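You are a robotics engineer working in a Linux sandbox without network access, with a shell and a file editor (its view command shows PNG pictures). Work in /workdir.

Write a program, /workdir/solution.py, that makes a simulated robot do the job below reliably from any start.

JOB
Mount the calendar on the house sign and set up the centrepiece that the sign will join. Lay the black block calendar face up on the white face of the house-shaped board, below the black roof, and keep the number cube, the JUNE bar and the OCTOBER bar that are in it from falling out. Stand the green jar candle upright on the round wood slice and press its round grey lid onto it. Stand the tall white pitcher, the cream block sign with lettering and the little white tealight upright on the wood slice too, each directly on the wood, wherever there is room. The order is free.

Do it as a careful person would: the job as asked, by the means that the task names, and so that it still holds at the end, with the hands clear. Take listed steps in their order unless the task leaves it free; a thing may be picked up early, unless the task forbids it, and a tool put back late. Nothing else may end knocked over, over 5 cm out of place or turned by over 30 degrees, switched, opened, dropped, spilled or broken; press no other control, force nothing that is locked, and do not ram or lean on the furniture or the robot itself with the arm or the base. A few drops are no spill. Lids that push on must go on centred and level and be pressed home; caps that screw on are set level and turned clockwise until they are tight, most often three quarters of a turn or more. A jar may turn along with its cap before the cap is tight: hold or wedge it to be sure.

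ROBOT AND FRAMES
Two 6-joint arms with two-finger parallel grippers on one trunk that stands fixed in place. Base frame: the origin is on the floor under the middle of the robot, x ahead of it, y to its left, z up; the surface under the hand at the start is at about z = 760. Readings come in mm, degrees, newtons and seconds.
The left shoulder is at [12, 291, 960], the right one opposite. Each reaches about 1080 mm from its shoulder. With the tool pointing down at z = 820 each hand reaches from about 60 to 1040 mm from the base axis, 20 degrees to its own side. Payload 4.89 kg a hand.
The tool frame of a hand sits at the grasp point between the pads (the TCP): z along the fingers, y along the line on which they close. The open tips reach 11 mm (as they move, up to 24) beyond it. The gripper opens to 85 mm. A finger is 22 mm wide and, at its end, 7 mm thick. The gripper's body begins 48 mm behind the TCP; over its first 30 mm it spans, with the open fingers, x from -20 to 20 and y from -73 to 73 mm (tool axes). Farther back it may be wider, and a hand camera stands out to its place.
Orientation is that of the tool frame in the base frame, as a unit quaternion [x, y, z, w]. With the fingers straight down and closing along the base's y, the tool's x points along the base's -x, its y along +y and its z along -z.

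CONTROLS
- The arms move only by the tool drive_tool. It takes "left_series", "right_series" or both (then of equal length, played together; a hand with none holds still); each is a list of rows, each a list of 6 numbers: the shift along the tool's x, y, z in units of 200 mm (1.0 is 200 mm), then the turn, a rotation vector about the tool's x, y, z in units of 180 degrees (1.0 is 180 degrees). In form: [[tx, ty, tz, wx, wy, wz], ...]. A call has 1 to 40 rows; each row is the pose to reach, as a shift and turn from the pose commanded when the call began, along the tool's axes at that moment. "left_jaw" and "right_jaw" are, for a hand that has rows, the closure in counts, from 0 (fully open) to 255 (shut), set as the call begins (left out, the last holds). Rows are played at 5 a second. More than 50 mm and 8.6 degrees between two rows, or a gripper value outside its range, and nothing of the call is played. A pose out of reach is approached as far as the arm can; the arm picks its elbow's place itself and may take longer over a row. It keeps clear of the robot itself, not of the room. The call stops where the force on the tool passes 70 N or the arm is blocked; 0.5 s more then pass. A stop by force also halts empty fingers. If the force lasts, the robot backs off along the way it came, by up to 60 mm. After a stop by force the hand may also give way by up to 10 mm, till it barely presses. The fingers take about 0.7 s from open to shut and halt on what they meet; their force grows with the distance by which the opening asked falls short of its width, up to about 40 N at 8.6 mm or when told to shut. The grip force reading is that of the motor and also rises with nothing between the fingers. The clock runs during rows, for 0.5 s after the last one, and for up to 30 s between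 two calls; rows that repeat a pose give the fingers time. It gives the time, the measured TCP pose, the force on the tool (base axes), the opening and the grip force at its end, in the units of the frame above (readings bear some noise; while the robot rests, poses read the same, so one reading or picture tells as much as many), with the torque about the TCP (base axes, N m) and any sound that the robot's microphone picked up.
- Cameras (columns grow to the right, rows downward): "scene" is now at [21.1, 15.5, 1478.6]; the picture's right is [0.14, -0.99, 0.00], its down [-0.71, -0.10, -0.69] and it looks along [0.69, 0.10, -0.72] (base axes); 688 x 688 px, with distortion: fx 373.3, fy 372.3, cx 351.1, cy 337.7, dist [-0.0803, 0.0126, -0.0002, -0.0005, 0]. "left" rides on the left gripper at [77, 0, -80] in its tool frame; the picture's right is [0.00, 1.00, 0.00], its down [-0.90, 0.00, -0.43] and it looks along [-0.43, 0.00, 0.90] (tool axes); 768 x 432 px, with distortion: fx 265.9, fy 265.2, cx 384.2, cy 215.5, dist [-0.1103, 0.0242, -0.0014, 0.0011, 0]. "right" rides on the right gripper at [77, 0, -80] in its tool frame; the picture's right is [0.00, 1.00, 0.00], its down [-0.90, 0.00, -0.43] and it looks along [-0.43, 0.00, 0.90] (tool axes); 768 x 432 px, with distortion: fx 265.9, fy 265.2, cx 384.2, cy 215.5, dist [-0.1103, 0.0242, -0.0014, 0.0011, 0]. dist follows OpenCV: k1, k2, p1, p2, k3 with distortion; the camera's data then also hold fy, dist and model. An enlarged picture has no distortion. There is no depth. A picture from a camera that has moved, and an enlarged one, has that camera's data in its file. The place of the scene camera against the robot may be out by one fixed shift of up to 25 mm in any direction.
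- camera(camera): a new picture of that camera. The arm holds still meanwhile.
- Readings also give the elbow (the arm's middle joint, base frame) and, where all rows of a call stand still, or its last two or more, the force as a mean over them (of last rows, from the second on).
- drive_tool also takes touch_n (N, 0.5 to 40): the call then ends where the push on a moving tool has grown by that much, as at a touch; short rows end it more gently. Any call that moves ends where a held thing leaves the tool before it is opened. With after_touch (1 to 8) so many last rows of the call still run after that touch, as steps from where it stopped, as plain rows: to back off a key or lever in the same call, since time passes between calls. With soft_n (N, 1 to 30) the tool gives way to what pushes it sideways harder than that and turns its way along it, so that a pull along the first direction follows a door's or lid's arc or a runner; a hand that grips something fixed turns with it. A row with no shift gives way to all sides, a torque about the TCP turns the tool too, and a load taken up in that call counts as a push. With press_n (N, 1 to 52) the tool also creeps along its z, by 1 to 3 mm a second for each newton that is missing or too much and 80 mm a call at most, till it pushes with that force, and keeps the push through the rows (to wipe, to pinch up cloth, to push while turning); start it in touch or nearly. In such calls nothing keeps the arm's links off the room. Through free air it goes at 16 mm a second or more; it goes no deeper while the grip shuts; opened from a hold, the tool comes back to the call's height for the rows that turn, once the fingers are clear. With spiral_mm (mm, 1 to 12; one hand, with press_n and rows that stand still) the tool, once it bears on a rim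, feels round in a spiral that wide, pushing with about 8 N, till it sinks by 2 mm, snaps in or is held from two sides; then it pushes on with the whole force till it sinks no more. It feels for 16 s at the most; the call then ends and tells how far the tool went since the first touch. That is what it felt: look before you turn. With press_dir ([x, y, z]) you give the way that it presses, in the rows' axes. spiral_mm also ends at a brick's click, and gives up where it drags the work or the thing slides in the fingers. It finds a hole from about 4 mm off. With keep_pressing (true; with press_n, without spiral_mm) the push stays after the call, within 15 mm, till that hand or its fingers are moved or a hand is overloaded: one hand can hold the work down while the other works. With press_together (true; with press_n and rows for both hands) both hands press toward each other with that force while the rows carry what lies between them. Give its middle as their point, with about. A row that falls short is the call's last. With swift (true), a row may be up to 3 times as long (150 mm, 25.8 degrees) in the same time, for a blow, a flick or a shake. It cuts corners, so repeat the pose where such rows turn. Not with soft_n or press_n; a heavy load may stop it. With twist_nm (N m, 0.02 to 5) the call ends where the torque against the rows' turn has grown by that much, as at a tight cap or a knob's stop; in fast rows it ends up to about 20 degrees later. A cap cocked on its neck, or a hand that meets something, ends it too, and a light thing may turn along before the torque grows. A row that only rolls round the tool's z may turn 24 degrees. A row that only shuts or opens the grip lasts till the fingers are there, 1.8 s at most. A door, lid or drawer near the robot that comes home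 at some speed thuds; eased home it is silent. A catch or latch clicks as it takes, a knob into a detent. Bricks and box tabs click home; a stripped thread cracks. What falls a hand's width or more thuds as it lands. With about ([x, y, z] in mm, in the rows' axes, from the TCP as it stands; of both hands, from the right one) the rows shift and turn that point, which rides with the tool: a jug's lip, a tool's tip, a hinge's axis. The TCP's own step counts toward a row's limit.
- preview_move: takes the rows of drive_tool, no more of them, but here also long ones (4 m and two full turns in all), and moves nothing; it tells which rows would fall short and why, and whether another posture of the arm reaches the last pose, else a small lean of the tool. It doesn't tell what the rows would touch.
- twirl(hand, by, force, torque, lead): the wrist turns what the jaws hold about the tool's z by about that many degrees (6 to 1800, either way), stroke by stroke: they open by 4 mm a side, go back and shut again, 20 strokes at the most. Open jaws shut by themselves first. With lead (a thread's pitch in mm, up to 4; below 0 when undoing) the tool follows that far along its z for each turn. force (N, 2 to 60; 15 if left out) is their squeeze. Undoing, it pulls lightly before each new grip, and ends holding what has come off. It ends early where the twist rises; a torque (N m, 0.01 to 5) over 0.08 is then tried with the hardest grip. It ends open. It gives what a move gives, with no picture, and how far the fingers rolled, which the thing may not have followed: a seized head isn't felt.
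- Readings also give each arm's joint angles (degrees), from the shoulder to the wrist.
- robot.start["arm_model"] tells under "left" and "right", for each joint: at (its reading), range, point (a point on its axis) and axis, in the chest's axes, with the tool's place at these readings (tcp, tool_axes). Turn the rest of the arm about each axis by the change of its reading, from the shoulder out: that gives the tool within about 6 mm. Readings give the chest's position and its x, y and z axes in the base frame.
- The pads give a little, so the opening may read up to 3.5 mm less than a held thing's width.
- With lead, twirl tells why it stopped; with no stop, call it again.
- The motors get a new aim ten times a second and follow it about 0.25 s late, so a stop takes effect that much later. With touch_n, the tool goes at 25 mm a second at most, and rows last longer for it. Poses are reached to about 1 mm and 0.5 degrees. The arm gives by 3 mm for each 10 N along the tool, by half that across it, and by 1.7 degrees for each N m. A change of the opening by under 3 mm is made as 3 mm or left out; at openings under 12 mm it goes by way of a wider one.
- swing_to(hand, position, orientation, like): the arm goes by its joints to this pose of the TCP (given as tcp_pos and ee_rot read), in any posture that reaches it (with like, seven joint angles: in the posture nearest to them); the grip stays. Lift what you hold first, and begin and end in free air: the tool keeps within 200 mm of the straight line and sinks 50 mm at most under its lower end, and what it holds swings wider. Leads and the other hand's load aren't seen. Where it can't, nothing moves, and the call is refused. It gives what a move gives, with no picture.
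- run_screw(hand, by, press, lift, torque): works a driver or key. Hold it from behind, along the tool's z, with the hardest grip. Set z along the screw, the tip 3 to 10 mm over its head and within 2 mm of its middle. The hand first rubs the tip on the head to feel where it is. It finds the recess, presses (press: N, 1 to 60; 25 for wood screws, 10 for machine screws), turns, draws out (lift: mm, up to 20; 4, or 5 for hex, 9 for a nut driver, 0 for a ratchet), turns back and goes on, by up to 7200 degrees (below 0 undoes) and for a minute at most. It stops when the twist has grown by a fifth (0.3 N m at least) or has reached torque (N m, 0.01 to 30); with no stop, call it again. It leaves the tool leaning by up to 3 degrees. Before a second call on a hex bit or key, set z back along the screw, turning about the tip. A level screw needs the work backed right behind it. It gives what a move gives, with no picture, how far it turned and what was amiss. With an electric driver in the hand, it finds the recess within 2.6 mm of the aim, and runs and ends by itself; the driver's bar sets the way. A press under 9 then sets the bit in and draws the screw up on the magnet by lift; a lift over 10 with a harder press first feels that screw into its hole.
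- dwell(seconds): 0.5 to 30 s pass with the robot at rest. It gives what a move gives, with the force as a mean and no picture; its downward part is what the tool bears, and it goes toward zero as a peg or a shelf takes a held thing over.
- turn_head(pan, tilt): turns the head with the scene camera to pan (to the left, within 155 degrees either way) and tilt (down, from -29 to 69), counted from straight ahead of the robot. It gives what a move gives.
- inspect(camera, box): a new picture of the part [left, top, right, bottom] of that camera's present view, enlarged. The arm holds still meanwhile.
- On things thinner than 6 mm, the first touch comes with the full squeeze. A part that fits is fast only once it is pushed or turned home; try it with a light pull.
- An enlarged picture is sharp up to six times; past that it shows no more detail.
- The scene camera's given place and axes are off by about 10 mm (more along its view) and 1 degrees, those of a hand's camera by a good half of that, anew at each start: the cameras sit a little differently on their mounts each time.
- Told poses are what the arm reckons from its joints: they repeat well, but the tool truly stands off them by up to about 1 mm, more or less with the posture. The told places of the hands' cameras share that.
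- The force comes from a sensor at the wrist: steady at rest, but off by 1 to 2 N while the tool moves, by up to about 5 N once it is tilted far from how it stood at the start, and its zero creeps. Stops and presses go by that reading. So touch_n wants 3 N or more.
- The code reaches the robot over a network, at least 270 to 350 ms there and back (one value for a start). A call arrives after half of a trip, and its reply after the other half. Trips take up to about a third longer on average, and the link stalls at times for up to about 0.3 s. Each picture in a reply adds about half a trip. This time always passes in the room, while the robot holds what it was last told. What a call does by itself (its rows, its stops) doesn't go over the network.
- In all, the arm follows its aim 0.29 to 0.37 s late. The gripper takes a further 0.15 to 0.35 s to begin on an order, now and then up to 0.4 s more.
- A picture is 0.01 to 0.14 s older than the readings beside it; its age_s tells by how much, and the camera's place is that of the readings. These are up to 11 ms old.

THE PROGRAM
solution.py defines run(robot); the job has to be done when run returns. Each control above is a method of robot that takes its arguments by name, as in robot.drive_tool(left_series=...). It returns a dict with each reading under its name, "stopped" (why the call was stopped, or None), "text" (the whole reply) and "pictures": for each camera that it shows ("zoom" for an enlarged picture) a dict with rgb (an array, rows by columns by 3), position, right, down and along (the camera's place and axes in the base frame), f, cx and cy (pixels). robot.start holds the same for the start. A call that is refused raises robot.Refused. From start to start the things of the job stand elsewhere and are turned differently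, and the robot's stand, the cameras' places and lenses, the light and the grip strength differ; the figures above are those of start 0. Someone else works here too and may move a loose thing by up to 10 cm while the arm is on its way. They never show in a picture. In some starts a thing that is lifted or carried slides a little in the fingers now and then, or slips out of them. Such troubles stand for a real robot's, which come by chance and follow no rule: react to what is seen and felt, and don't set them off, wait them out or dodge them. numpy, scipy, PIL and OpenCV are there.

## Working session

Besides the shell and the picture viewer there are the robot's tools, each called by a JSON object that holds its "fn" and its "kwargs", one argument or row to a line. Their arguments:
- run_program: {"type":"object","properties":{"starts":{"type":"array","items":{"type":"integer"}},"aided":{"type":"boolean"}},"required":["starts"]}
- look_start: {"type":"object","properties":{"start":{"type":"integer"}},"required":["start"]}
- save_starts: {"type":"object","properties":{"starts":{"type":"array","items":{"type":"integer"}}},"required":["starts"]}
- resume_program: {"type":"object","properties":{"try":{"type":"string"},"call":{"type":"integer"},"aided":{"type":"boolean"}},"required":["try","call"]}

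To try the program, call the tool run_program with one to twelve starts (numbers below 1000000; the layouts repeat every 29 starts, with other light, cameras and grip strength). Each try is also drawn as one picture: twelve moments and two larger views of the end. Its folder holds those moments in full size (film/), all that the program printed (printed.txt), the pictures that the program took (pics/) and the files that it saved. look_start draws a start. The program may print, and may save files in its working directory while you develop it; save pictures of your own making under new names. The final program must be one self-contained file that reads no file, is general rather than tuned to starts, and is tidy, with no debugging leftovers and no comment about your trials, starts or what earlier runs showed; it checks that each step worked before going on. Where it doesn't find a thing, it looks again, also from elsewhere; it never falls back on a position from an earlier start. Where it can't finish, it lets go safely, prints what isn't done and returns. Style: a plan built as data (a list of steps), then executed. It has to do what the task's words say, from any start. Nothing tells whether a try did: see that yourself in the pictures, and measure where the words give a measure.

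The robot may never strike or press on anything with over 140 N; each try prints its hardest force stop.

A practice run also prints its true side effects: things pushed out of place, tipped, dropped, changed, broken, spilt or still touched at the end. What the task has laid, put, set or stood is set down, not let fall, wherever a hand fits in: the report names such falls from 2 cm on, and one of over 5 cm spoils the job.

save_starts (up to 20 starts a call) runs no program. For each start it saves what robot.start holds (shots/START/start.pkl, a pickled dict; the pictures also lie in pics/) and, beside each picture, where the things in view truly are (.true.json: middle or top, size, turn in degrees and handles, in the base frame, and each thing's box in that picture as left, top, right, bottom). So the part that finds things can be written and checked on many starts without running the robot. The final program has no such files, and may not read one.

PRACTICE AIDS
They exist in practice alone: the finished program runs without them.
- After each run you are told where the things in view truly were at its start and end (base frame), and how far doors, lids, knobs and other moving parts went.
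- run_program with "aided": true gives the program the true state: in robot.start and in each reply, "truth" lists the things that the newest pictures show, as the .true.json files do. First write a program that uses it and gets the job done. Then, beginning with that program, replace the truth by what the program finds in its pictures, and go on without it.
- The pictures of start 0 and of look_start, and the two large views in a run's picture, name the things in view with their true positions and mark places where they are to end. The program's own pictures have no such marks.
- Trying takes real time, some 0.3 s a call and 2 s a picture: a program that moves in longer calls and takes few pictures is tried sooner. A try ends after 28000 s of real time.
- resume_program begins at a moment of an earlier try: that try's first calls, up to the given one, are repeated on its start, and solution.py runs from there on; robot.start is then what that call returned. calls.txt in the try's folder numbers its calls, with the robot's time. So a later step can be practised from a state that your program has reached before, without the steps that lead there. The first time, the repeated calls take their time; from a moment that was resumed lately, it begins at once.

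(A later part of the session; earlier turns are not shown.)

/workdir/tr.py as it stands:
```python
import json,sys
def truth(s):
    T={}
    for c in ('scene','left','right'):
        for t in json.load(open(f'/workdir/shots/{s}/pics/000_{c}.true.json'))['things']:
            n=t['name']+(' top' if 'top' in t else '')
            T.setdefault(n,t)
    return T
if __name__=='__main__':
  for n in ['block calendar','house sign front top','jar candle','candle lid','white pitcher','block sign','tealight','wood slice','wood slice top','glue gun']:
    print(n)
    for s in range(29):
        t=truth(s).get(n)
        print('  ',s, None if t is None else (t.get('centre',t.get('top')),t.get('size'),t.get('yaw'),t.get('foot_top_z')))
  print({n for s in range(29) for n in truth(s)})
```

View /tmp/m0.png

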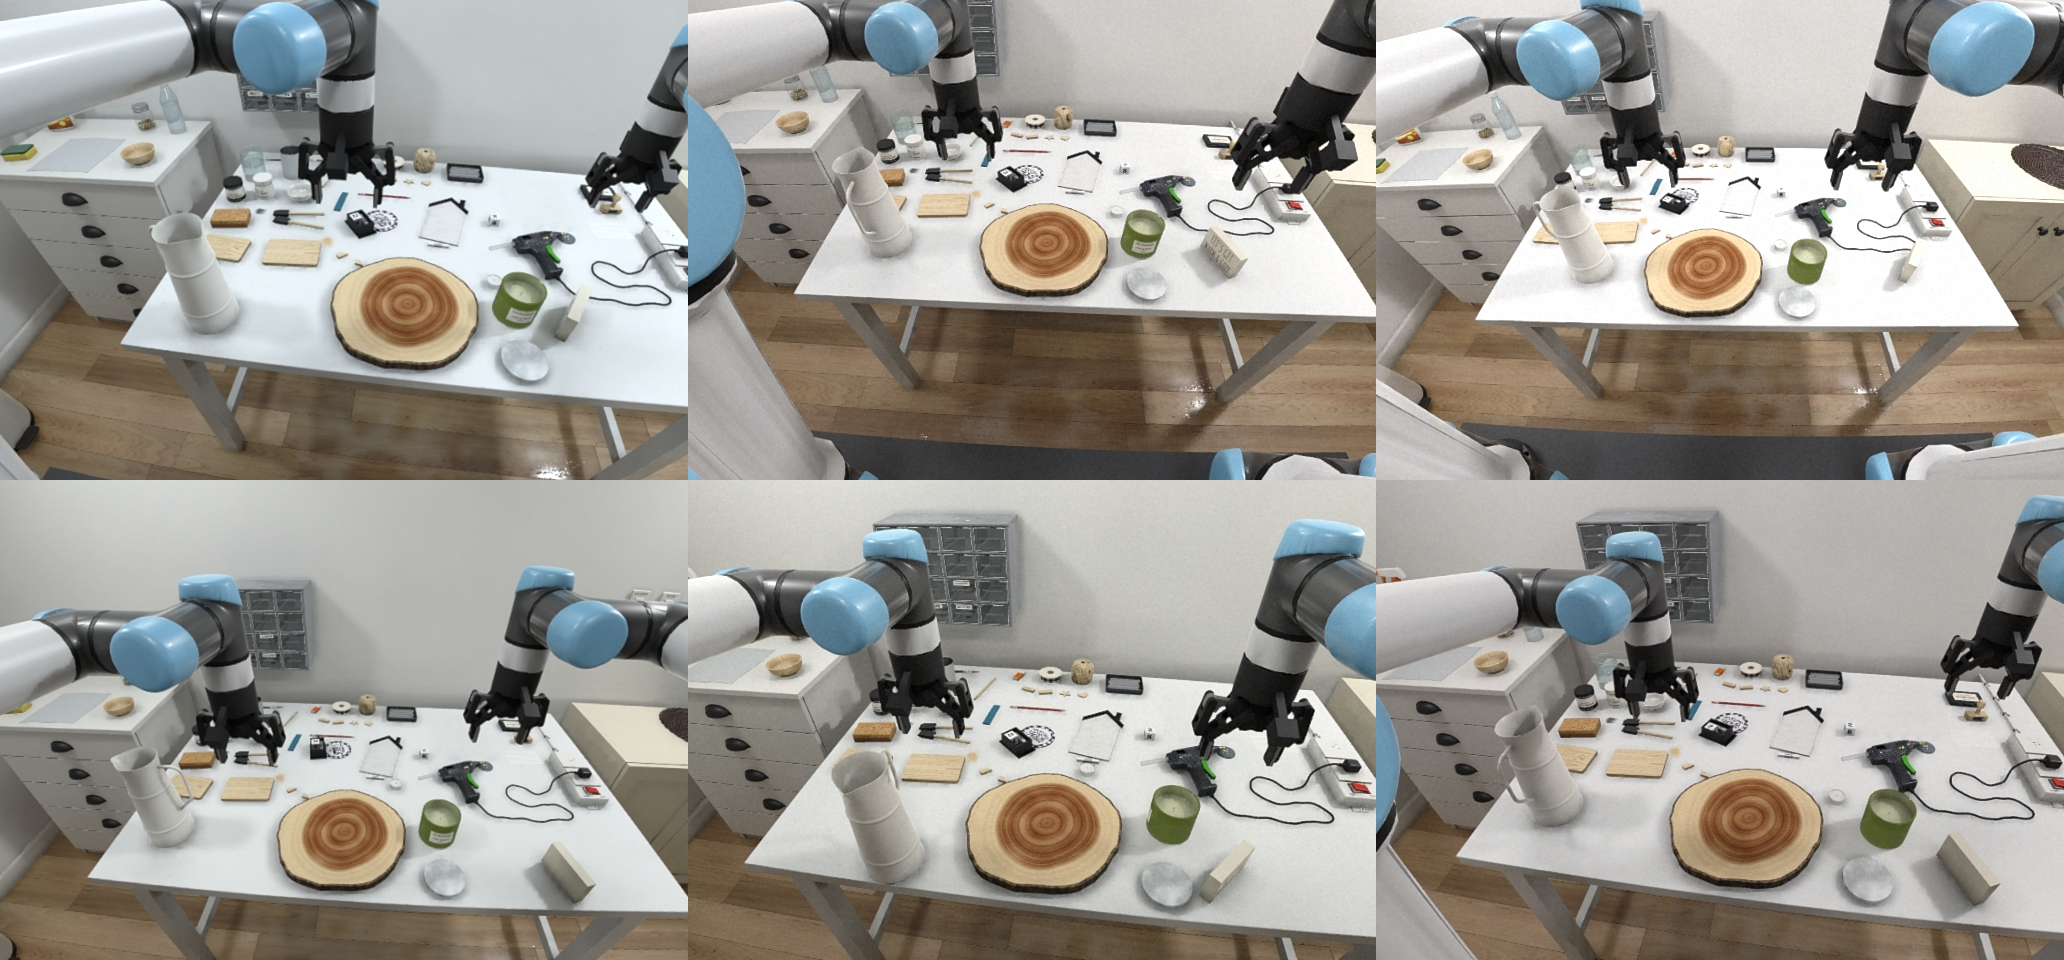

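```bash
cd /workdir
cat > solution.py <<'E'
import numpy as np, os, sys, pickle
from scipy.spatial.transform import Rotation as Rot
def frame(z, y):
    z=np.array(z,float); z/=np.linalg.norm(z); y=np.array(y,float); y-=z*(y@z); y/=np.linalg.norm(y)
    return np.column_stack([np.cross(y,z),y,z])
def proj(p,X):
    d=np.array(X,float)-p['position']; x=d@p['right']/(d@p['along']); y=d@p['down']/(d@p['along'])
    k=p.get('dist',[0,0]); r2=x*x+y*y; s=1+k[0]*r2+k[1]*r2*r2
    return p['cx']+p['f']*x*s, p['cy']+p['f']*y*s
def run(robot):
    print(os.getcwd(), os.listdir('.'), os.path.exists('/workdir/tr.py'), sys.version, os.cpu_count())
    print([a for a in dir(robot) if not a.startswith('_')])
    T={t['name']:t for t in robot.start['truth']}
    def look(h,tgt,dist,tilt,az,zoom=None):
        # camera looks at tgt from dist; tilt of the tool about its y; az heading
        a=np.radians(az); t=np.radians(tilt)
        fw=np.array([np.cos(a),np.sin(a),0]); y=np.array([-np.sin(a),np.cos(a),0])
        R=frame(fw*np.sin(t)+np.array([0,0,-np.cos(t)]),y)
        al=R@np.array([-0.43,0,0.9]); cam=np.array(tgt)-al*dist
        p=cam-R@np.array([77,0,-80])
        try:
            r=robot.swing_to(hand=h,position=p.tolist(),orientation=Rot.from_matrix(R).as_quat().tolist())
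        except robot.Refused as e:
            print('refused',e); return
        print(r['text'])
        r=robot.camera(camera=h)
        if zoom:
            r=robot.inspect(camera=h,box=[384-zoom,216-zoom*0.75,384+zoom,216+zoom*0.75])
            print({k:(v if k!='rgb' else v.shape) for k,v in r['pictures']['zoom'].items()})
    p=robot.start['pictures']['scene']
    for n,w in (('block calendar',45),('candle lid',45),('jar candle',45),('white pitcher',80)):
        u,v=proj(p,T[n]['centre']); r=robot.inspect(camera='scene',box=[u-w,v-w,u+w,v+w])
    print(r['text'])
    look('left',T['block calendar']['centre'],260,10,-20,110)
    look('left',np.array(T['white pitcher']['centre'])+[0,0,130],260,-20,0,130)
    look('right',T['house sign front']['top'],280,10,10,130)
    look('right',T['jar candle']['centre'],280,-10,0,90)
    look('right',T['candle lid']['centre'],230,35,0,90)
E
```

```text
(no output)
```

{"fn": "run_program", "kwargs": {
  "starts": [0],
  "aided": true
}}

```text
start 0: the program ran to its end; ended at 14 s after 17 calls; force stops 0; side effects: none; picture: runs/003_start0/film.png
truly, at the start (base frame, mm): block calendar middle [954.0, 70.0, 777.0], turned -145.0 degrees; house sign front top [965.0, -137.0, 765.0], turned -102.0 degrees; jar candle middle [650.0, -290.0, 804.0], turned -90.0 degrees; wood slice top [620.0, -30.0, 785.0], turned -90.0 degrees; white pitcher middle [559.0, 436.0, 890.0], turned -20.0 degrees; block sign middle [634.0, -417.0, 797.0], turned 149.0 degrees; tealight middle [739.0, -255.0, 768.0], turned 113.0 degrees; glue gun trigger middle [865.0, -428.0, 776.0], turned to -0.0 degrees (shut 0.0, open 17.0); glue gun middle [863.0, -439.0, 776.0], turned -67.0 degrees; candle lid middle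 [510.0, -290.0, 767.0], turned -90.0 degrees; loaded glue stick middle [884.0, -312.0, 776.0], slid to 0.0 (shut 0.0, open 126.0); wood slice middle [623.0, -30.0, 772.0], turned -90.0 degrees; glue gun cord middle [785.0, -609.0, 768.0]; wood offcut middle [769.0, 91.0, 764.0], turned -105.0 degrees; drip tile middle [959.0, -502.0, 762.0], turned -67.0 degrees; wood offcut middle [795.0, 143.0, 764.0], turned -50.0 degrees
truly, at the end (base frame, mm): block calendar middle [954.0, 70.0, 777.0], turned -145.0 degrees; house sign front top [965.0, -137.0, 765.0], turned -102.0 degrees; jar candle middle [650.0, -290.0, 804.0], turned -90.0 degrees; wood slice top [620.0, -30.0, 785.0], turned -90.0 degrees; white pitcher middle [559.0, 436.0, 890.0], turned -20.0 degrees; block sign middle [634.0, -417.0, 797.0], turned 149.0 degrees; tealight middle [739.0, -255.0, 768.0], turned 113.0 degrees; candle lid middle [510.0, -290.0, 767.0], turned -90.0 degrees; loaded glue stick middle [884.0, -312.0, 776.0], slid to 0.0 (shut 0.0, open 126.0); wood slice middle [623.0, -30.0, 772.0], turned -90.0 degrees; glue gun trigger middle [865.0, -428.0, 776.0], turned to -0.0 degrees (shut 0.0, open 17.0); glue gun middle [863.0, -439.0, 776.0], turned -67.0 degrees; month bar middle [869.0, -118.0, 765.0], turned 87.0 degrees; glue gun cord middle [785.0, -609.0, 768.0]; high digit cube middle [1000.0, -290.0, 774.0], turned -90.0 degrees; house sign middle [1003.0, -146.0, 764.0], turned -102.0 degrees
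truly, parts that move: glue gun trigger turns from 0 (shut) to 17 (open) degrees: -0 at the start, -0 to -0 on the way, -0 at the end; loaded glue stick slides from 0 (shut) to 126 (open) mm: 0 at the start, 0 to 0 on the way, 0 at the end; feed carriage slides from 0 (shut) to 5 (open) mm: -0 at the start, -0 to -0 on the way, -0 at the end

right_elbow: [182.0, -436.9, 1367.0]
chest position: [0.1, -0.0, 959.9]
chest axes: [[1.0, 0.0003, -0.0001], [-0.0003, 1.0, 0.0], [0.0001, 0.0, 1.0]]
head pan, tilt: [8.2, 46.1]
{'position': array([ 533.8,  436.6, 1277.6]), 'right': array([ 0.0018,  1.    , -0.0014]), 'down': array([ 0.9951, -0.0016,  0.0991]), 'along': array([ 0.0991, -0.0016, -0.9951]), 'f': 567.0, 'cx': 385.1, 'cy': 215.7, 'age_s': 0.031, 'rgb': (435, 768, 3)}
t: 9.5
left_tcp_pos: [579.4, 436.7, 1176.8]
left_ee_rot: [0.0, 0.985, 0.0, -0.171]
left_contact_force: [0.3, 0.1, -0.4]
left_wrist_torque: [-0.02, 0.06, 0.03]
left_gripper_width: 85.3
left_grasp_force: 0.0
left_joint angles: [-14.4, 14.3, 0.0, 66.0, 61.2, 94.8, -13.7]
left_elbow: [163.1, 440.2, 1372.0]
right_tcp_pos: [893.5, -149.1, 926.9]
right_ee_rot: [-0.086, 0.993, 0.006, 0.084]
right_contact_force: [0.7, -0.5, 0.7]
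right_wrist_torque: [0.06, 0.08, 0.02]
right_gripper_width: 85.3
right_grasp_force: 0.1
right_joint angles: [9.2, 53.1, 0.0, 46.6, 109.4, 90.0, -0.7]
right_elbow: [395.0, -359.1, 1214.9]
chest position: [0.2, 0.1, 959.9]
chest axes: [[1.0, 0.0004, -0.0001], [-0.0004, 1.0, 0.0], [0.0001, 0.0, 1.0]]
head pan, tilt: [8.2, 46.1]
{'position': array([ 805.3, -165.3,  992. ]), 'right': array([-1.708e-01,  9.853e-01,  2.000e-04]), 'down': array([0.804 , 0.1392, 0.5781]), 'along': array([ 0.5696,  0.0989, -0.8159]), 'f': 567.0, 'cx': 385.1, 'cy': 215.7, 'age_s': 0.015, 'rgb': (435, 768, 3)}
t: 12.3
left_tcp_pos: [579.1, 435.3, 1176.8]
left_ee_rot: [0.002, 0.985, 0.0, -0.171]
left_contact_force: [0.2, 0.0, -0.3]
left_wrist_torque: [-0.01, 0.05, 0.01]
left_gripper_width: 85.3
left_grasp_force: 0.0
left_joint angles: [-14.4, 14.3, 0.0, 66.1, 61.2, 94.8, -13.7]
left_elbow: [162.9, 439.0, 1372.2]
right_tcp_pos: [637.5, -290.0, 980.8]
right_ee_rot: [-0.002, 0.996, 0.001, -0.085]
right_contact_force: [-0.1, 0.4, -1.1]
right_wrist_torque: [-0.02, 0.03, 0.0]
right_gripper_width: 85.3
right_grasp_force: 0.0
right_joint angles: [-0.4, 20.2, 0.0, 88.0, 98.4, 89.9, -0.6]
right_elbow: [207.0, -413.9, 1358.9]
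chest position: [-0.0, -0.0, 959.9]
chest axes: [[1.0, -0.0002, 0.0], [0.0002, 1.0, 0.0], [0.0, 0.0, 1.0]]
head pan, tilt: [8.2, 46.1]
{'position': array([ 574.8, -290.8, 1072.3]), 'right': array([-3.9e-03,  1.0e+00,  8.0e-04]), 'down': array([0.9642, 0.0035, 0.2654]), 'along': array([ 0.2654,  0.0018, -0.9642]), 'f': 837.1, 'cx': 384.9, 'cy': 215.4, 'age_s': 0.017, 'rgb': (435, 768, 3)}
refused it found no way there; nothing moved
```

```bash
cd /workdir; ls -R runs/003_start0; head -c 1500 runs/003_start0/printed.txt; cat runs/003_start0/calls.txt | cut -c1-200; cat > mont.py <<'E'
import sys
from PIL import Image
def mont(files,out,cols=2,w=None):
    ims=[Image.open(f).convert('RGB') for f in files]
    if w: ims=[i.resize((w,int(i.height*w/i.width)),Image.LANCZOS) for i in ims]
    W=max(i.width for i in ims);H=max(i.height for i in ims)
    m=Image.new('RGB',(W*cols,H*((len(ims)+cols-1)//cols)))
    for k,i in enumerate(ims): m.paste(i,((k%cols)*W,(k//cols)*H))
    m.save(out)
if __name__=='__main__':
    mont(sys.argv[4:],sys.argv[1],int(sys.argv[2]),int(sys.argv[3]))
E
python3 mont.py /tmp/a.png 2 0 $(ls runs/003_start0/pics/*zoom.png | head -4); python3 mont.py /tmp/b.png 2 0 $(ls runs/003_start0/pics/*zoom.png | tail -4)
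```

```text
runs/003_start0:
calls.txt
film
film.png
pics
printed.txt
solution.py

runs/003_start0/film:
00_0s.png
01_0s.png
02_7s.png
03_7s.png
04_7s.png
05_7s.png
06_12s.png
07_12s.png
08_12s.png
09_12s.png
10_14s.png
11_14s.png

runs/003_start0/pics:
000_left.json
000_left.png
000_right.json
000_right.png
000_scene.json
000_scene.png
001_zoom.json
001_zoom.png
002_zoom.json
002_zoom.png
003_zoom.json
003_zoom.png
004_zoom.json
004_zoom.png
006_left.json
006_left.png
007_zoom.json
007_zoom.png
010_left.json
010_left.png
011_zoom.json
011_zoom.png
013_right.json
013_right.png
014_zoom.json
014_zoom.png
017_right.json
017_right.png
018_zoom.json
018_zoom.png
/workdir/runs/003_start0 ['.link', 'solution.py', 'printed.txt', 'pics'] True 3.13.15 (main, Aug  5 2026, 12:25:43) [GCC 15.3.0] 2
['Refused', 'start']
4.10 times; it has an f, cx and cy of its own
t: 3.8
left_tcp_pos: [896.0, 91.1, 922.4]
left_ee_rot: [0.173, 0.981, -0.015, 0.084]
left_contact_force: [-0.3, 0.3, 0.2]
left_wrist_torque: [-0.04, -0.05, 0.01]
left_gripper_width: 85.3
left_grasp_force: 0.0
left_joint angles: [12.5, 57.5, 0.0, 38.9, 106.1, 88.6, -7.4]
left_elbow: [409.1, 335.1, 1187.7]
right_tcp_pos: [683.9, -405.5, 1062.0]
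right_ee_rot: [0.0, 1.0, -0.001, 0.0]
right_contact_force: [0.9, 0.1, -0.2]
right_wrist_torque: [-0.02, 0.12, 0.0]
right_gripper_width: 85.3
right_grasp_force: 0.0
right_joint angles: [-11.0, 16.7, 0.0, 82.5, 99.2, 90.1, -11.0]
right_elbow: [182.0, -436.9, 1367.0]
chest position: [0.2, -0.0, 959.9]
chest axes: [[1.0, 0.0, -0.0001], [0.0, 1.0, 0.0], [0.0001, 0.0, 1.0]]
head pan, tilt: [8.2, 46.1]
{'position': array([813. , 122.1, 988.1]), 'right': array([ 0.3413,  0.9399, -0.0028]), 'down': array([ 0.7662, -0.2766,  0.58  ]), 'along': array([ 0.5444, -0.2001, -0.8146]), 'f': 678.3, 'cx': 384.9, 'cy': 215.6, 'age_s': 0.029, 'rgb': (435, 768, 3)}
t: 6.7
left_tcp_pos: [579.2, 436.3, 1176.4]
left_ee_rot: [0.0, 0.986, -0.001, -0.169]
left_contact_force: [0.3, -0.3, -0.1]
left_wrist_torque: [0.03, 0.05, 0.0]
left_gripper_width: 85.3
left_grasp_force: 0.0
left_joint angles: [-14.5, 14.1, 0.0, 66.3, 61.5, 94.7, -13.7]
left_elbow: [162.0, 438.9, 1372.1]1 0.2 s inspect
2 0.7 s inspect
3 1.1 s inspect
4 1.5 s inspect
5 3.8 s swing_to
6 4.0 s camera
7 4.5 s inspect
8 6.7 s swing_to
9 7.0 s camera
10 7.4 s inspect
11 9.5 s swing_to
12 9.8 s camera
13 10.2 s inspect
14 12.3 s swing_to
15 12.6 s camera
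16 13.0 s inspect
```

View /tmp/a.png

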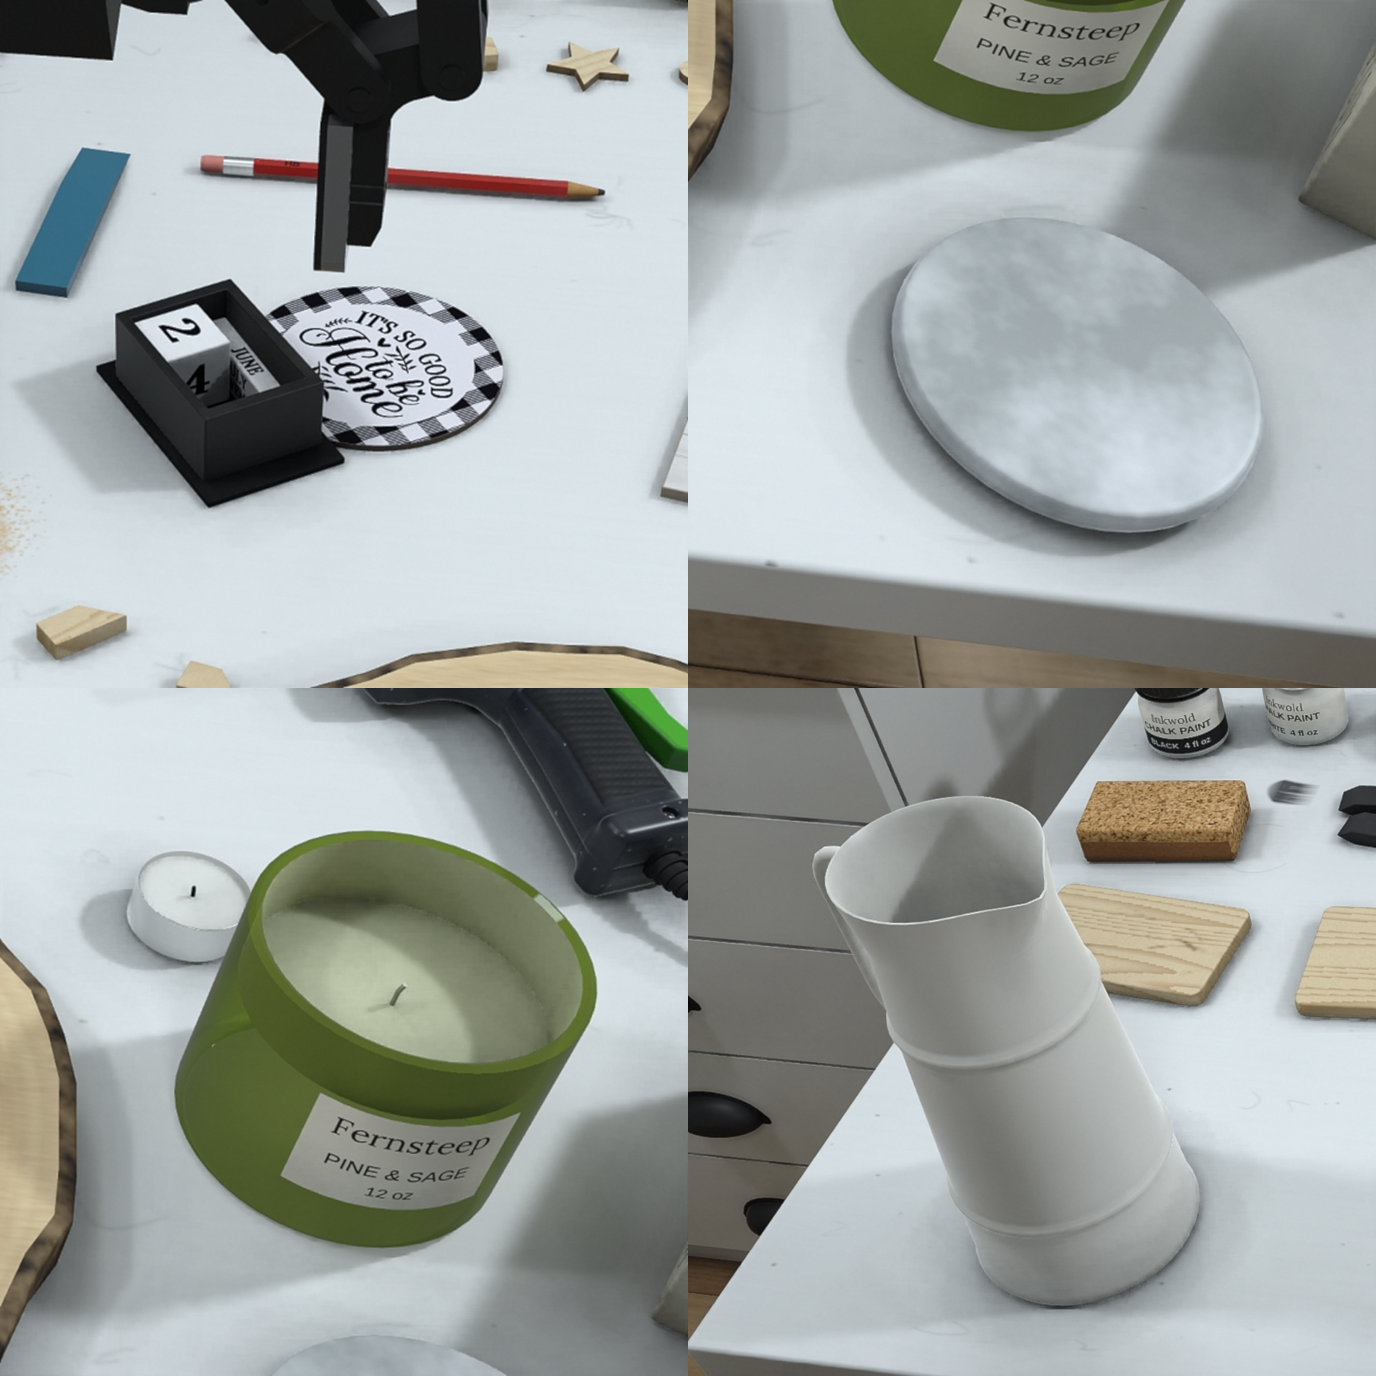

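View /tmp/b.png

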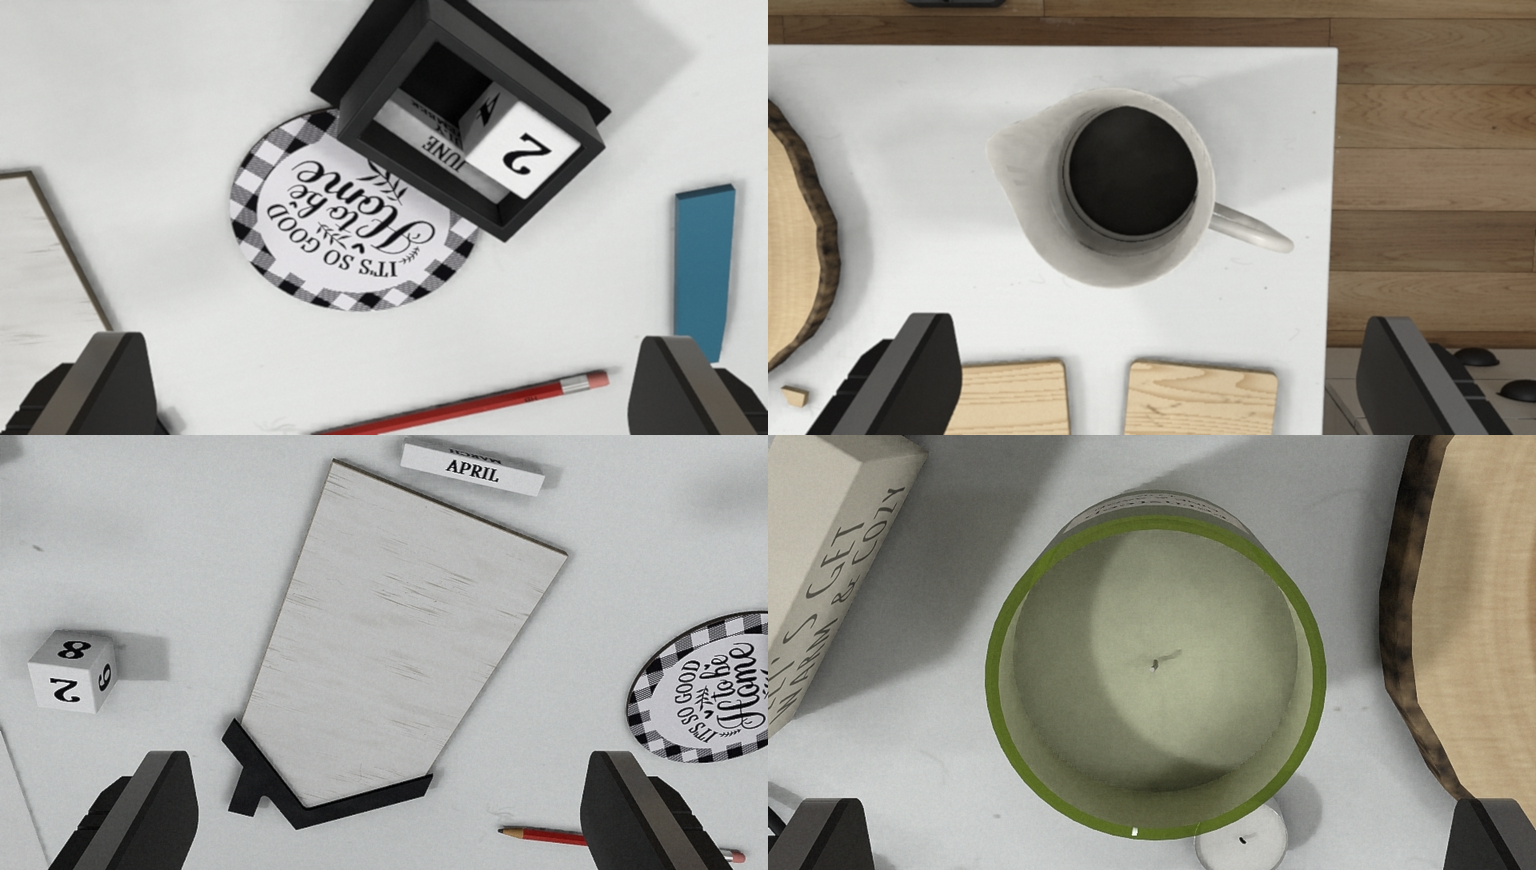

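```bash
cd /workdir
cat > lib.py <<'E'
import numpy as np
from scipy.spatial.transform import Rotation as Rot
UP=np.array([0,0,1.])
def unit(v):
    v=np.asarray(v,float); return v/np.linalg.norm(v)
def hd(a):
    a=np.radians(a); return np.array([np.cos(a),np.sin(a),0.])
def tool(az,tilt=0.):
    fw=hd(az); y=hd(az+90); t=np.radians(tilt)
    z=fw*np.sin(t)-UP*np.cos(t)
    return np.column_stack([np.cross(y,z),y,z])
def proj(p,X):
    d=np.array(X,float)-p['position']; x=d@p['right']/(d@p['along']); y=d@p['down']/(d@p['along'])
    k=p.get('dist',[0,0]); r2=x*x+y*y; s=1+k[0]*r2+k[1]*r2*r2
    return p['cx']+p['f']*x*s, p['cy']+p['f']*y*s
def counts(w): return int(np.clip(round((85-w)/85*255),0,255))
class Bot:
    def __init__(s,robot):
        s.r=robot; s.last=robot.start; s.T={}; s.note(robot.start)
    def note(s,r):
        if 'left_tcp_pos' in r: s.last=r
        for t in r.get('truth',[]) or []:
            s.T[t['name']+(' top' if 'top' in t else '')]=t
        return r
    def pose(s,h): return np.array(s.last[h+'_tcp_pos'],float),Rot.from_quat(s.last[h+'_ee_rot']).as_matrix()
    def show(s,tag,hs=('left','right')):
        L=s.last
        for h in hs:
            print(f"{tag:14s} t={L['t']:.1f} {h} p={L[h+'_tcp_pos']} F={L[h+'_contact_force']} T={L[h+'_wrist_torque']} w={L[h+'_gripper_width']} g={L[h+'_grasp_force']} stop={L['stopped']}")
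        ex=[l for l in L['text'].split('\n') if not l.startswith(('t:','left_','right_','chest','head'))]
        if ex: print('      ',ex)
    def swing(s,h,p,R,like=None):
        kw={} if like is None else dict(like=list(like))
        s.note(s.r.swing_to(hand=h,position=list(map(float,p)),orientation=Rot.from_matrix(R).as_quat().tolist(),**kw)); s.show('swing',[h])
    def move(s,goals,step=30,turn=6,jaw=None,tag='move',hold=0,**kw):
        d={};n=1
        for h,(p,R) in goals.items():
            p0,R0=s.pose(h); R=R0 if R is None else R; p=p0 if p is None else p
            d[h]=(R0.T@(np.asarray(p,float)-p0),Rot.from_matrix(R0.T@R).as_rotvec(degrees=True))
            n=max(n,int(np.ceil(np.linalg.norm(d[h][0])/step)),int(np.ceil(np.linalg.norm(d[h][1])/turn)))
        n=min(n,40-hold)
        for h,(t,w) in d.items():
            kw[h+'_series']=[[*(t*min(k,n)/n/200).tolist(),*(w*min(k,n)/n/180).tolist()] for k in range(1,n+1+hold)]
            if jaw is not None: kw[h+'_jaw']=counts(jaw)
        r=s.note(s.r.drive_tool(**kw)); s.show(tag,list(goals)); return r
    def go(s,h,p=None,R=None,**kw): return s.move({h:(p,R)},**kw)
    def by(s,h,d,**kw): return s.go(h,s.pose(h)[0]+np.array(d,float),None,**kw)
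    def jaw(s,h,w): return s.go(h,jaw=w,tag='jaw',hold=4)
    def zoom(s,X,w,cam='scene'):
        p=s.r.start['pictures']['scene'] if cam=='scene' else s.note(s.r.camera(camera=cam))['pictures'][cam]
        u,v=proj(p,X); return s.note(s.r.inspect(camera=cam,box=[u-w,v-w,u+w,v+w]))
E
cat > solution.py <<'E'
import sys; sys.path.insert(0,'/workdir')
from lib import *
def run(robot):
    b=Bot(robot); T=b.T
    jar=np.array(T['jar candle']['centre']); lid=np.array(T['candle lid']['centre']); ws=np.array(T['wood slice top']['top'])
    # jar: wall grip on the side nearest to the robot
    az=90; R=tool(az); g=jar+hd(180)*48; 
    b.go('right',[g[0],g[1],900],R,jaw=30)
    b.zoom([g[0],g[1],960],100)
    b.go('right',[g[0],g[1],830],R,touch_n=5,step=5)
    b.by('right',[0,0,4])
    b.jaw('right',0)
    b.by('right',[0,0,45],step=8,hold=3)
    b.zoom(jar+[0,0,60],58)
    print(T['jar candle'])
    d=ws+[0,-60,0]-jar; d[2]=0
    b.by('right',d,step=20,hold=3)
    b.zoom(jar+d+[0,0,60],58); print(T['jar candle'])
    b.by('right',[0,0,-40],touch_n=8,step=4)
    b.zoom(jar+d+[0,0,60],58); print(T['jar candle'])
    b.jaw('right',30)
    b.by('right',[0,0,80])
    b.zoom(jar+d+[0,0,60],58); print(T['jar candle'])
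    # lid
    tl=10; gap=40; rr=np.sqrt(51**2-(gap/2)**2)+11
    A={'left':(1,tool(-90,tl)),'right':(-1,tool(90,tl))}
    def at(c,r,z): return {h:(np.array([c[0],c[1]+s*r,z]),R) for h,(s,R) in A.items()}
    b.move(at(lid,rr+30,960),jaw=gap)
    b.zoom([lid[0],lid[1],1000],150)
    b.move(at(lid,rr+12,810))
    b.zoom(lid+[0,0,40],58)
    b.zoom(lid,100,'right')
    for h in A:
        b.by(h,[0,0,-45],touch_n=4,step=3)
        b.by(h,[0,0,3])
    b.zoom(lid+[0,0,10],58)
E
```

```text
(no output)
```

{"fn": "run_program", "kwargs": {
  "starts": [0],
  "aided": true
}}

```text
start 0: the program crashed; ended at 31 s after 16 calls; force stops 0; side effects: none; picture: runs/004_start0/film.png
truly, at the start (base frame, mm): block calendar middle [954.0, 70.0, 777.0], turned -145.0 degrees; house sign front top [965.0, -137.0, 765.0], turned -102.0 degrees; jar candle middle [650.0, -290.0, 804.0], turned -90.0 degrees; wood slice top [620.0, -30.0, 785.0], turned -90.0 degrees; white pitcher middle [559.0, 436.0, 890.0], turned -20.0 degrees; block sign middle [634.0, -417.0, 797.0], turned 149.0 degrees; tealight middle [739.0, -255.0, 768.0], turned 113.0 degrees; glue gun trigger middle [865.0, -428.0, 776.0], turned to -0.0 degrees (shut 0.0, open 17.0); glue gun middle [863.0, -439.0, 776.0], turned -67.0 degrees; candle lid middle [510.0, -290.0, 767.0], turned -90.0 degrees; loaded glue stick middle [884.0, -312.0, 776.0], slid to 0.0 (shut 0.0, open 126.0); wood slice middle [623.0, -30.0, 772.0], turned -90.0 degrees; glue gun cord middle [785.0, -609.0, 768.0]; wood offcut middle [769.0, 91.0, 764.0], turned -105.0 degrees; drip tile middle [959.0, -502.0, 762.0], turned -67.0 degrees; wood offcut middle [795.0, 143.0, 764.0], turned -50.0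 degrees
truly, at the end (base frame, mm): block calendar middle [954.0, 70.0, 777.0], turned -145.0 degrees; house sign front top [965.0, -137.0, 765.0], turned -102.0 degrees; jar candle middle [619.0, -89.0, 829.0], turned -89.0 degrees; wood slice top [620.0, -30.0, 785.0], turned -90.0 degrees; white pitcher middle [559.0, 436.0, 890.0], turned -20.0 degrees; block sign middle [634.0, -417.0, 797.0], turned 149.0 degrees; tealight middle [739.0, -255.0, 768.0], turned 113.0 degrees; candle lid middle [510.0, -290.0, 767.0], turned -90.0 degrees; wood slice middle [623.0, -30.0, 772.0], turned -90.0 degrees; glue gun trigger middle [865.0, -428.0, 776.0], turned to -0.0 degrees (shut 0.0, open 17.0); glue gun cord middle [785.0, -609.0, 768.0]; month bar middle [869.0, -118.0, 765.0], turned 87.0 degrees; glue gun middle [863.0, -439.0, 776.0], turned -67.0 degrees; loaded glue stick middle [884.0, -312.0, 776.0], slid to 0.0 (shut 0.0, open 126.0); wood offcut middle [769.0, 91.0, 764.0], turned -105.0 degrees
truly, parts that move: glue gun trigger turns from 0 (shut) to 17 (open) degrees: -0 at the start, -0 to -0 on the way, -0 at the end; loaded glue stick slides from 0 (shut) to 126 (open) mm: 0 at the start, 0 to 0 on the way, 0 at the end
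andle', 'centre': [619.0, -89.0, 848.0], 'size': [100.0, 100.0, 88.0], 'yaw': -89.0, 'tilt': 1, 'foot_top_z': [804.0, 893.0]}
move           t=21.7 right p=[572.3, -89.3, 874.4] F=[0.5, 0.5, -4.5] T=[-0.06, 0.24, 0.04] w=4.3 g=37.9 stop=stopped in row 8 (right hand): the force on the tool changed by as much as was asked; the commanded pose now lies on the row's line, as far along as the tool got
       ["right joints allow a turn about the tool's z of: [240.0, -100.0]", "stopped in row 8 (right hand): the force on the tool changed by as much as was asked; the commanded pose now lies on the row's line, as far along as the tool got"]
{'name': 'jar candle', 'centre': [619.0, -89.0, 829.0], 'size': [100.0, 100.0, 88.0], 'yaw': -89.0, 'tilt': 0, 'foot_top_z': [785.0, 873.0]}
jaw            t=24.6 right p=[572.4, -89.3, 874.5] F=[0.2, -0.4, 0.2] T=[0.05, 0.04, 0.01] w=30.0 g=0.0 stop=None
       ["right joints allow a turn about the tool's z of: [240.0, -100.0]"]
move           t=26.2 right p=[572.4, -89.5, 954.1] F=[0.1, -0.2, -0.3] T=[0.01, 0.03, -0.02] w=30.0 g=0.1 stop=None
       ["right joints allow a turn about the tool's z of: [240.0, -100.0]"]
{'name': 'jar candle', 'centre': [619.0, -89.0, 829.0], 'size': [100.0, 100.0, 88.0], 'yaw': -89.0, 'tilt': 0, 'foot_top_z': [785.0, 873.0]}
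move           t=30.8 left p=[510.0, -202.6, 959.8] F=[-0.4, -0.4, 0.2] T=[0.05, -0.04, 0.0] w=40.5 g=0.1 stop=None
move           t=30.8 right p=[508.2, -377.3, 959.8] F=[-0.4, 0.5, -1.5] T=[-0.05, -0.03, -0.02] w=40.0 g=0.0 stop=None
       ["left joints allow a turn about the tool's z of: [120.0, -220.0]", "right joints allow a turn about the tool's z of: [280.0, -60.0]"]
Traceback (most recent call last):
  File "solution.py", line 29, in run
    b.zoom([lid[0],lid[1],1000],150)
    ~~~~~~^^^^^^^^^^^^^^^^^^^^^^^^^^
  File "/workdir/lib.py", line 51, in zoom
    u,v=proj(p,X); return s.note(s.r.inspect(camera=cam,box=[u-w,v-w,u+w,v+w]))
                                 ~~~~~~~~~~~^^^^^^^^^^^^^^^^^^^^^^^^^^^^^^^^^^
Refused: 709.4785655330991 is not a number from 0 to 688
```

```bash
cd /workdir; grep -v "joints allow" runs/004_start0/printed.txt | cut -c1-170 | head -16; sed -i 's/box=\[u-w,v-w,u+w,v+w\]/box=[max(0,u-w),max(0,v-w),min(p["rgb"].shape[1],u+w),min(p["rgb"].shape[0],v+w)]/; s/if not l.startswith((/if "joints allow" not in l and not l.startswith(("stopped in",/' lib.py; sed -i "s/stop={L\['stopped'\]}/stop={str(L['stopped'])[:75]}/" lib.py; python3 mont.py /tmp/a.png 2 600 $(ls runs/004_start0/pics/*zoom.png | head -2)
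```

```text
move           t=4.1 right p=[602.3, -289.9, 900.0] F=[0.4, -0.1, -0.2] T=[0.02, 0.07, 0.01] w=30.0 g=0.0 stop=None
move           t=8.2 right p=[602.4, -290.0, 845.4] F=[-0.5, -0.1, 0.7] T=[0.05, -0.01, 0.02] w=30.0 g=0.1 stop=stopped in row 14 (right hand): the force on the tool chan
move           t=9.3 right p=[601.4, -289.3, 849.3] F=[0.6, 0.3, -0.4] T=[-0.05, 0.08, -0.01] w=30.0 g=0.1 stop=None
jaw            t=11.9 right p=[601.6, -289.7, 849.3] F=[0.7, -0.2, 0.5] T=[-0.07, 0.03, -0.11] w=4.3 g=37.3 stop=None
move           t=14.7 right p=[601.5, -289.5, 894.2] F=[0.1, -0.3, -6.2] T=[0.02, 0.29, -0.01] w=4.3 g=37.5 stop=None
{'name': 'jar candle', 'centre': [648.0, -289.0, 849.0], 'size': [100.0, 100.0, 88.0], 'yaw': -89.0, 'tilt': 1, 'foot_top_z': [804.0, 893.0]}
move           t=18.9 right p=[572.2, -89.3, 894.2] F=[0.2, -0.6, -5.9] T=[0.08, 0.3, 0.0] w=4.3 g=37.2 stop=None
{'name': 'jar candle', 'centre': [619.0, -89.0, 848.0], 'size': [100.0, 100.0, 88.0], 'yaw': -89.0, 'tilt': 1, 'foot_top_z': [804.0, 893.0]}
move           t=21.7 right p=[572.3, -89.3, 874.4] F=[0.5, 0.5, -4.5] T=[-0.06, 0.24, 0.04] w=4.3 g=37.9 stop=stopped in row 8 (right hand): the force on the tool change
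{'name': 'jar candle', 'centre': [619.0, -89.0, 829.0], 'size': [100.0, 100.0, 88.0], 'yaw': -89.0, 'tilt': 0, 'foot_top_z': [785.0, 873.0]}
jaw            t=24.6 right p=[572.4, -89.3, 874.5] F=[0.2, -0.4, 0.2] T=[0.05, 0.04, 0.01] w=30.0 g=0.0 stop=None
move           t=26.2 right p=[572.4, -89.5, 954.1] F=[0.1, -0.2, -0.3] T=[0.01, 0.03, -0.02] w=30.0 g=0.1 stop=None
{'name': 'jar candle', 'centre': [619.0, -89.0, 829.0], 'size': [100.0, 100.0, 88.0], 'yaw': -89.0, 'tilt': 0, 'foot_top_z': [785.0, 873.0]}
move           t=30.8 left p=[510.0, -202.6, 959.8] F=[-0.4, -0.4, 0.2] T=[0.05, -0.04, 0.0] w=40.5 g=0.1 stop=None
move           t=30.8 right p=[508.2, -377.3, 959.8] F=[-0.4, 0.5, -1.5] T=[-0.05, -0.03, -0.02] w=40.0 g=0.0 stop=None
Traceback (most recent call last):
```

View /tmp/a.png

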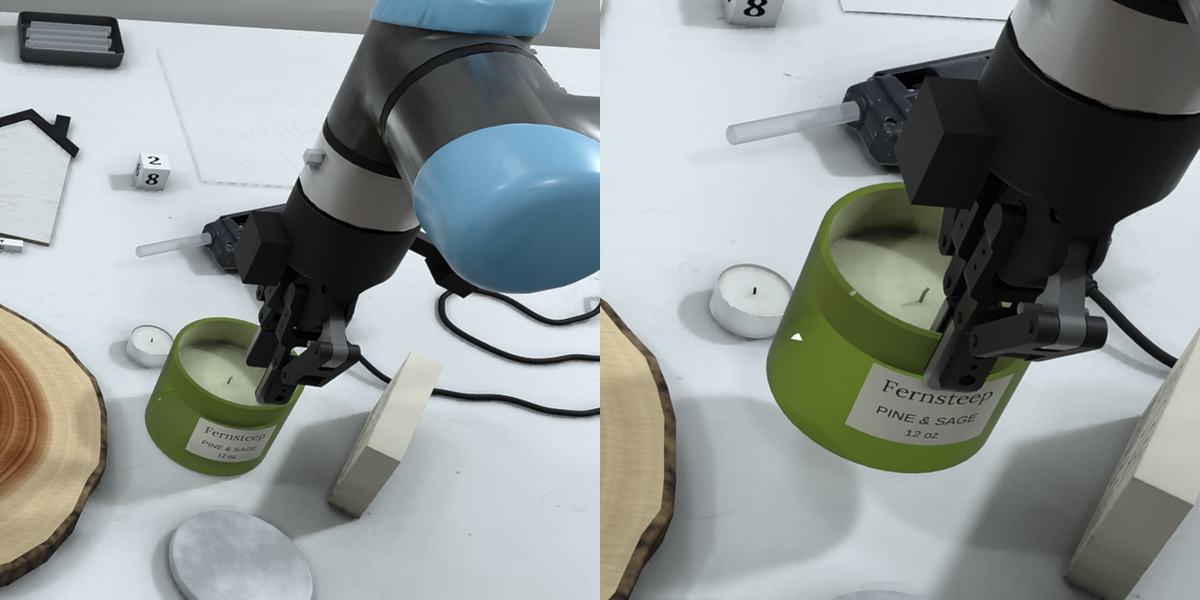

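```bash
cd /workdir; tail -3 runs/004_start0/calls.txt; cat > solution.py <<'E'
import sys; sys.path.insert(0,'/workdir')
from lib import *
import pickle
def run(robot):
    b=Bot(robot); T=b.T
    robot.start['pictures']=robot.camera(camera='scene')['pictures']
    lid=np.array([510,-290,767.]); jar=np.array([619,-89,829.])
    tl=10; gap=40; rr=np.sqrt(51**2-(gap/2)**2)+11
    A={'left':(1,tool(-90,tl)),'right':(-1,tool(90,tl))}
    def at(c,r,z): return {h:(np.array([c[0],c[1]+s*r,z]),R) for h,(s,R) in A.items()}
    b.move(at(lid,rr+12,810))
    b.zoom([lid[0],lid[1],900],140)
    b.zoom(lid,100,'right')
    for h in A:
        b.by(h,[0,0,-45],touch_n=4,step=3)
        b.by(h,[0,0,2])
    b.zoom(lid+[0,0,10],58)
    z={h:b.pose(h)[0][2] for h in A}
    b.move({h:(np.array([lid[0],lid[1]+s*(rr+2),z[h]]),R) for h,(s,R) in A.items()},step=3)
    pr,Rr=b.pose('right'); mid=(b.pose('left')[0]+pr)/2
    about=(Rr.T@(mid-pr)).tolist()
    b.note(robot.drive_tool(left_series=[[0]*6]*8,right_series=[[0]*6]*8,press_together=True,press_n=10,about=about)); b.show('press')
    b.zoom(lid+[0,0,10],58)
E
```

```text
13 26.2 s drive_tool
14 26.4 s inspect
15 30.8 s drive_tool
```

{"fn": "resume_program", "kwargs": {
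  "try": "004_start0",
  "call": 16,
  "aided": true
}}

```text
refused: call: 1 to 15 in that try
```

{"fn": "resume_program", "kwargs": {
  "try": "004_start0",
  "call": 15,
  "aided": true
}}

```text
start 0: the program ran to its end; ended at 49 s after 13 calls; force stops 0; side effects: candle/cap is still touched; picture: runs/005_start0/film.png
truly, at the start (base frame, mm): block calendar middle [954.0, 70.0, 777.0], turned -145.0 degrees; house sign front top [965.0, -137.0, 765.0], turned -102.0 degrees; jar candle middle [650.0, -290.0, 804.0], turned -90.0 degrees; wood slice top [620.0, -30.0, 785.0], turned -90.0 degrees; white pitcher middle [559.0, 436.0, 890.0], turned -20.0 degrees; block sign middle [634.0, -417.0, 797.0], turned 149.0 degrees; tealight middle [739.0, -255.0, 768.0], turned 113.0 degrees; glue gun trigger middle [865.0, -428.0, 776.0], turned to -0.0 degrees (shut 0.0, open 17.0); glue gun middle [863.0, -439.0, 776.0], turned -67.0 degrees; candle lid middle [510.0, -290.0, 767.0], turned -90.0 degrees; loaded glue stick middle [884.0, -312.0, 776.0], slid to 0.0 (shut 0.0, open 126.0); wood slice middle [623.0, -30.0, 772.0], turned -90.0 degrees; glue gun cord middle [785.0, -609.0, 768.0]; wood offcut middle [769.0, 91.0, 764.0], turned -105.0 degrees; drip tile middle [959.0, -502.0, 762.0], turned -67.0 degrees; wood offcut middle [795.0, 143.0, 764.0], turned -50.0 degrees
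truly, at the end (base frame, mm): block calendar middle [954.0, 70.0, 777.0], turned -145.0 degrees; house sign front top [965.0, -137.0, 765.0], turned -102.0 degrees; jar candle middle [619.0, -89.0, 829.0], turned -89.0 degrees; wood slice top [620.0, -30.0, 785.0], turned -90.0 degrees; white pitcher middle [559.0, 436.0, 890.0], turned -20.0 degrees; block sign middle [634.0, -417.0, 797.0], turned 149.0 degrees; tealight middle [739.0, -255.0, 768.0], turned 113.0 degrees; candle lid middle [510.0, -290.0, 767.0], turned -90.0 degrees; wood slice middle [623.0, -30.0, 772.0], turned -90.0 degrees; glue gun trigger middle [865.0, -428.0, 776.0], turned to -0.0 degrees (shut 0.0, open 17.0); glue gun middle [863.0, -439.0, 776.0], turned -67.0 degrees; month bar middle [869.0, -118.0, 765.0], turned 87.0 degrees; loaded glue stick middle [884.0, -312.0, 776.0], slid to 0.0 (shut 0.0, open 126.0); glue gun cord middle [785.0, -609.0, 768.0]; wood offcut middle [769.0, 91.0, 764.0], turned -105.0 degrees
truly, parts that move: glue gun trigger turns from 0 (shut) to 17 (open) degrees: -0 at the start, -0 to -0 on the way, -0 at the end; loaded glue stick slides from 0 (shut) to 126 (open) mm: 0 at the start, 0 to 0 on the way, 0 at the end
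move           t=33.4 left p=[511.3, -220.8, 809.9] F=[0.0, -0.3, 0.4] T=[0.06, -0.01, 0.01] w=40.5 g=0.0 stop=None
move           t=33.4 right p=[510.0, -360.3, 809.7] F=[0.1, 0.0, -0.7] T=[0.01, 0.01, 0.02] w=40.0 g=0.2 stop=None
move           t=37.9 left p=[510.9, -220.4, 783.8] F=[0.1, -0.5, 1.3] T=[0.03, 0.03, 0.01] w=40.8 g=0.1 stop=stopped in row 12 (left hand): the force on the tool changed by as much as 
move           t=39.0 left p=[510.9, -220.6, 785.8] F=[0.2, -0.4, -0.1] T=[0.06, 0.04, -0.01] w=40.5 g=0.0 stop=None
move           t=42.0 right p=[510.7, -360.5, 783.7] F=[-0.6, 0.1, 0.7] T=[-0.01, -0.05, 0.02] w=40.0 g=0.6 stop=stopped in row 11 (right hand): the force on the tool changed by as much as
move           t=43.2 right p=[510.9, -360.6, 785.7] F=[-0.3, -0.2, -1.1] T=[0.06, -0.06, -0.01] w=40.0 g=0.1 stop=None
move           t=45.4 left p=[510.1, -228.9, 786.1] F=[-0.5, 3.2, 0.6] T=[0.07, 0.03, -0.08] w=40.8 g=0.9 stop=None
move           t=45.4 right p=[509.5, -350.4, 785.8] F=[0.3, -3.5, -0.9] T=[0.03, -0.07, -0.02] w=40.0 g=0.4 stop=None
press          t=48.0 left p=[509.9, -229.4, 786.1] F=[0.0, 9.7, 2.0] T=[0.13, 0.06, -0.2] w=40.8 g=0.3 stop=None
press          t=48.0 right p=[509.7, -350.1, 786.2] F=[0.8, -9.7, -1.0] T=[-0.1, -0.1, 0.07] w=40.5 g=0.2 stop=None
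```

```bash
cd /workdir; ls runs/005_start0/pics; python3 mont.py /tmp/a.png 2 688 $(ls runs/005_start0/pics/*zoom.png | tail -4)
```

```text
021_scene.json
021_scene.png
023_zoom.json
023_zoom.png
024_right.json
024_right.png
025_zoom.json
025_zoom.png
032_zoom.json
032_zoom.png
035_zoom.json
035_zoom.png
```

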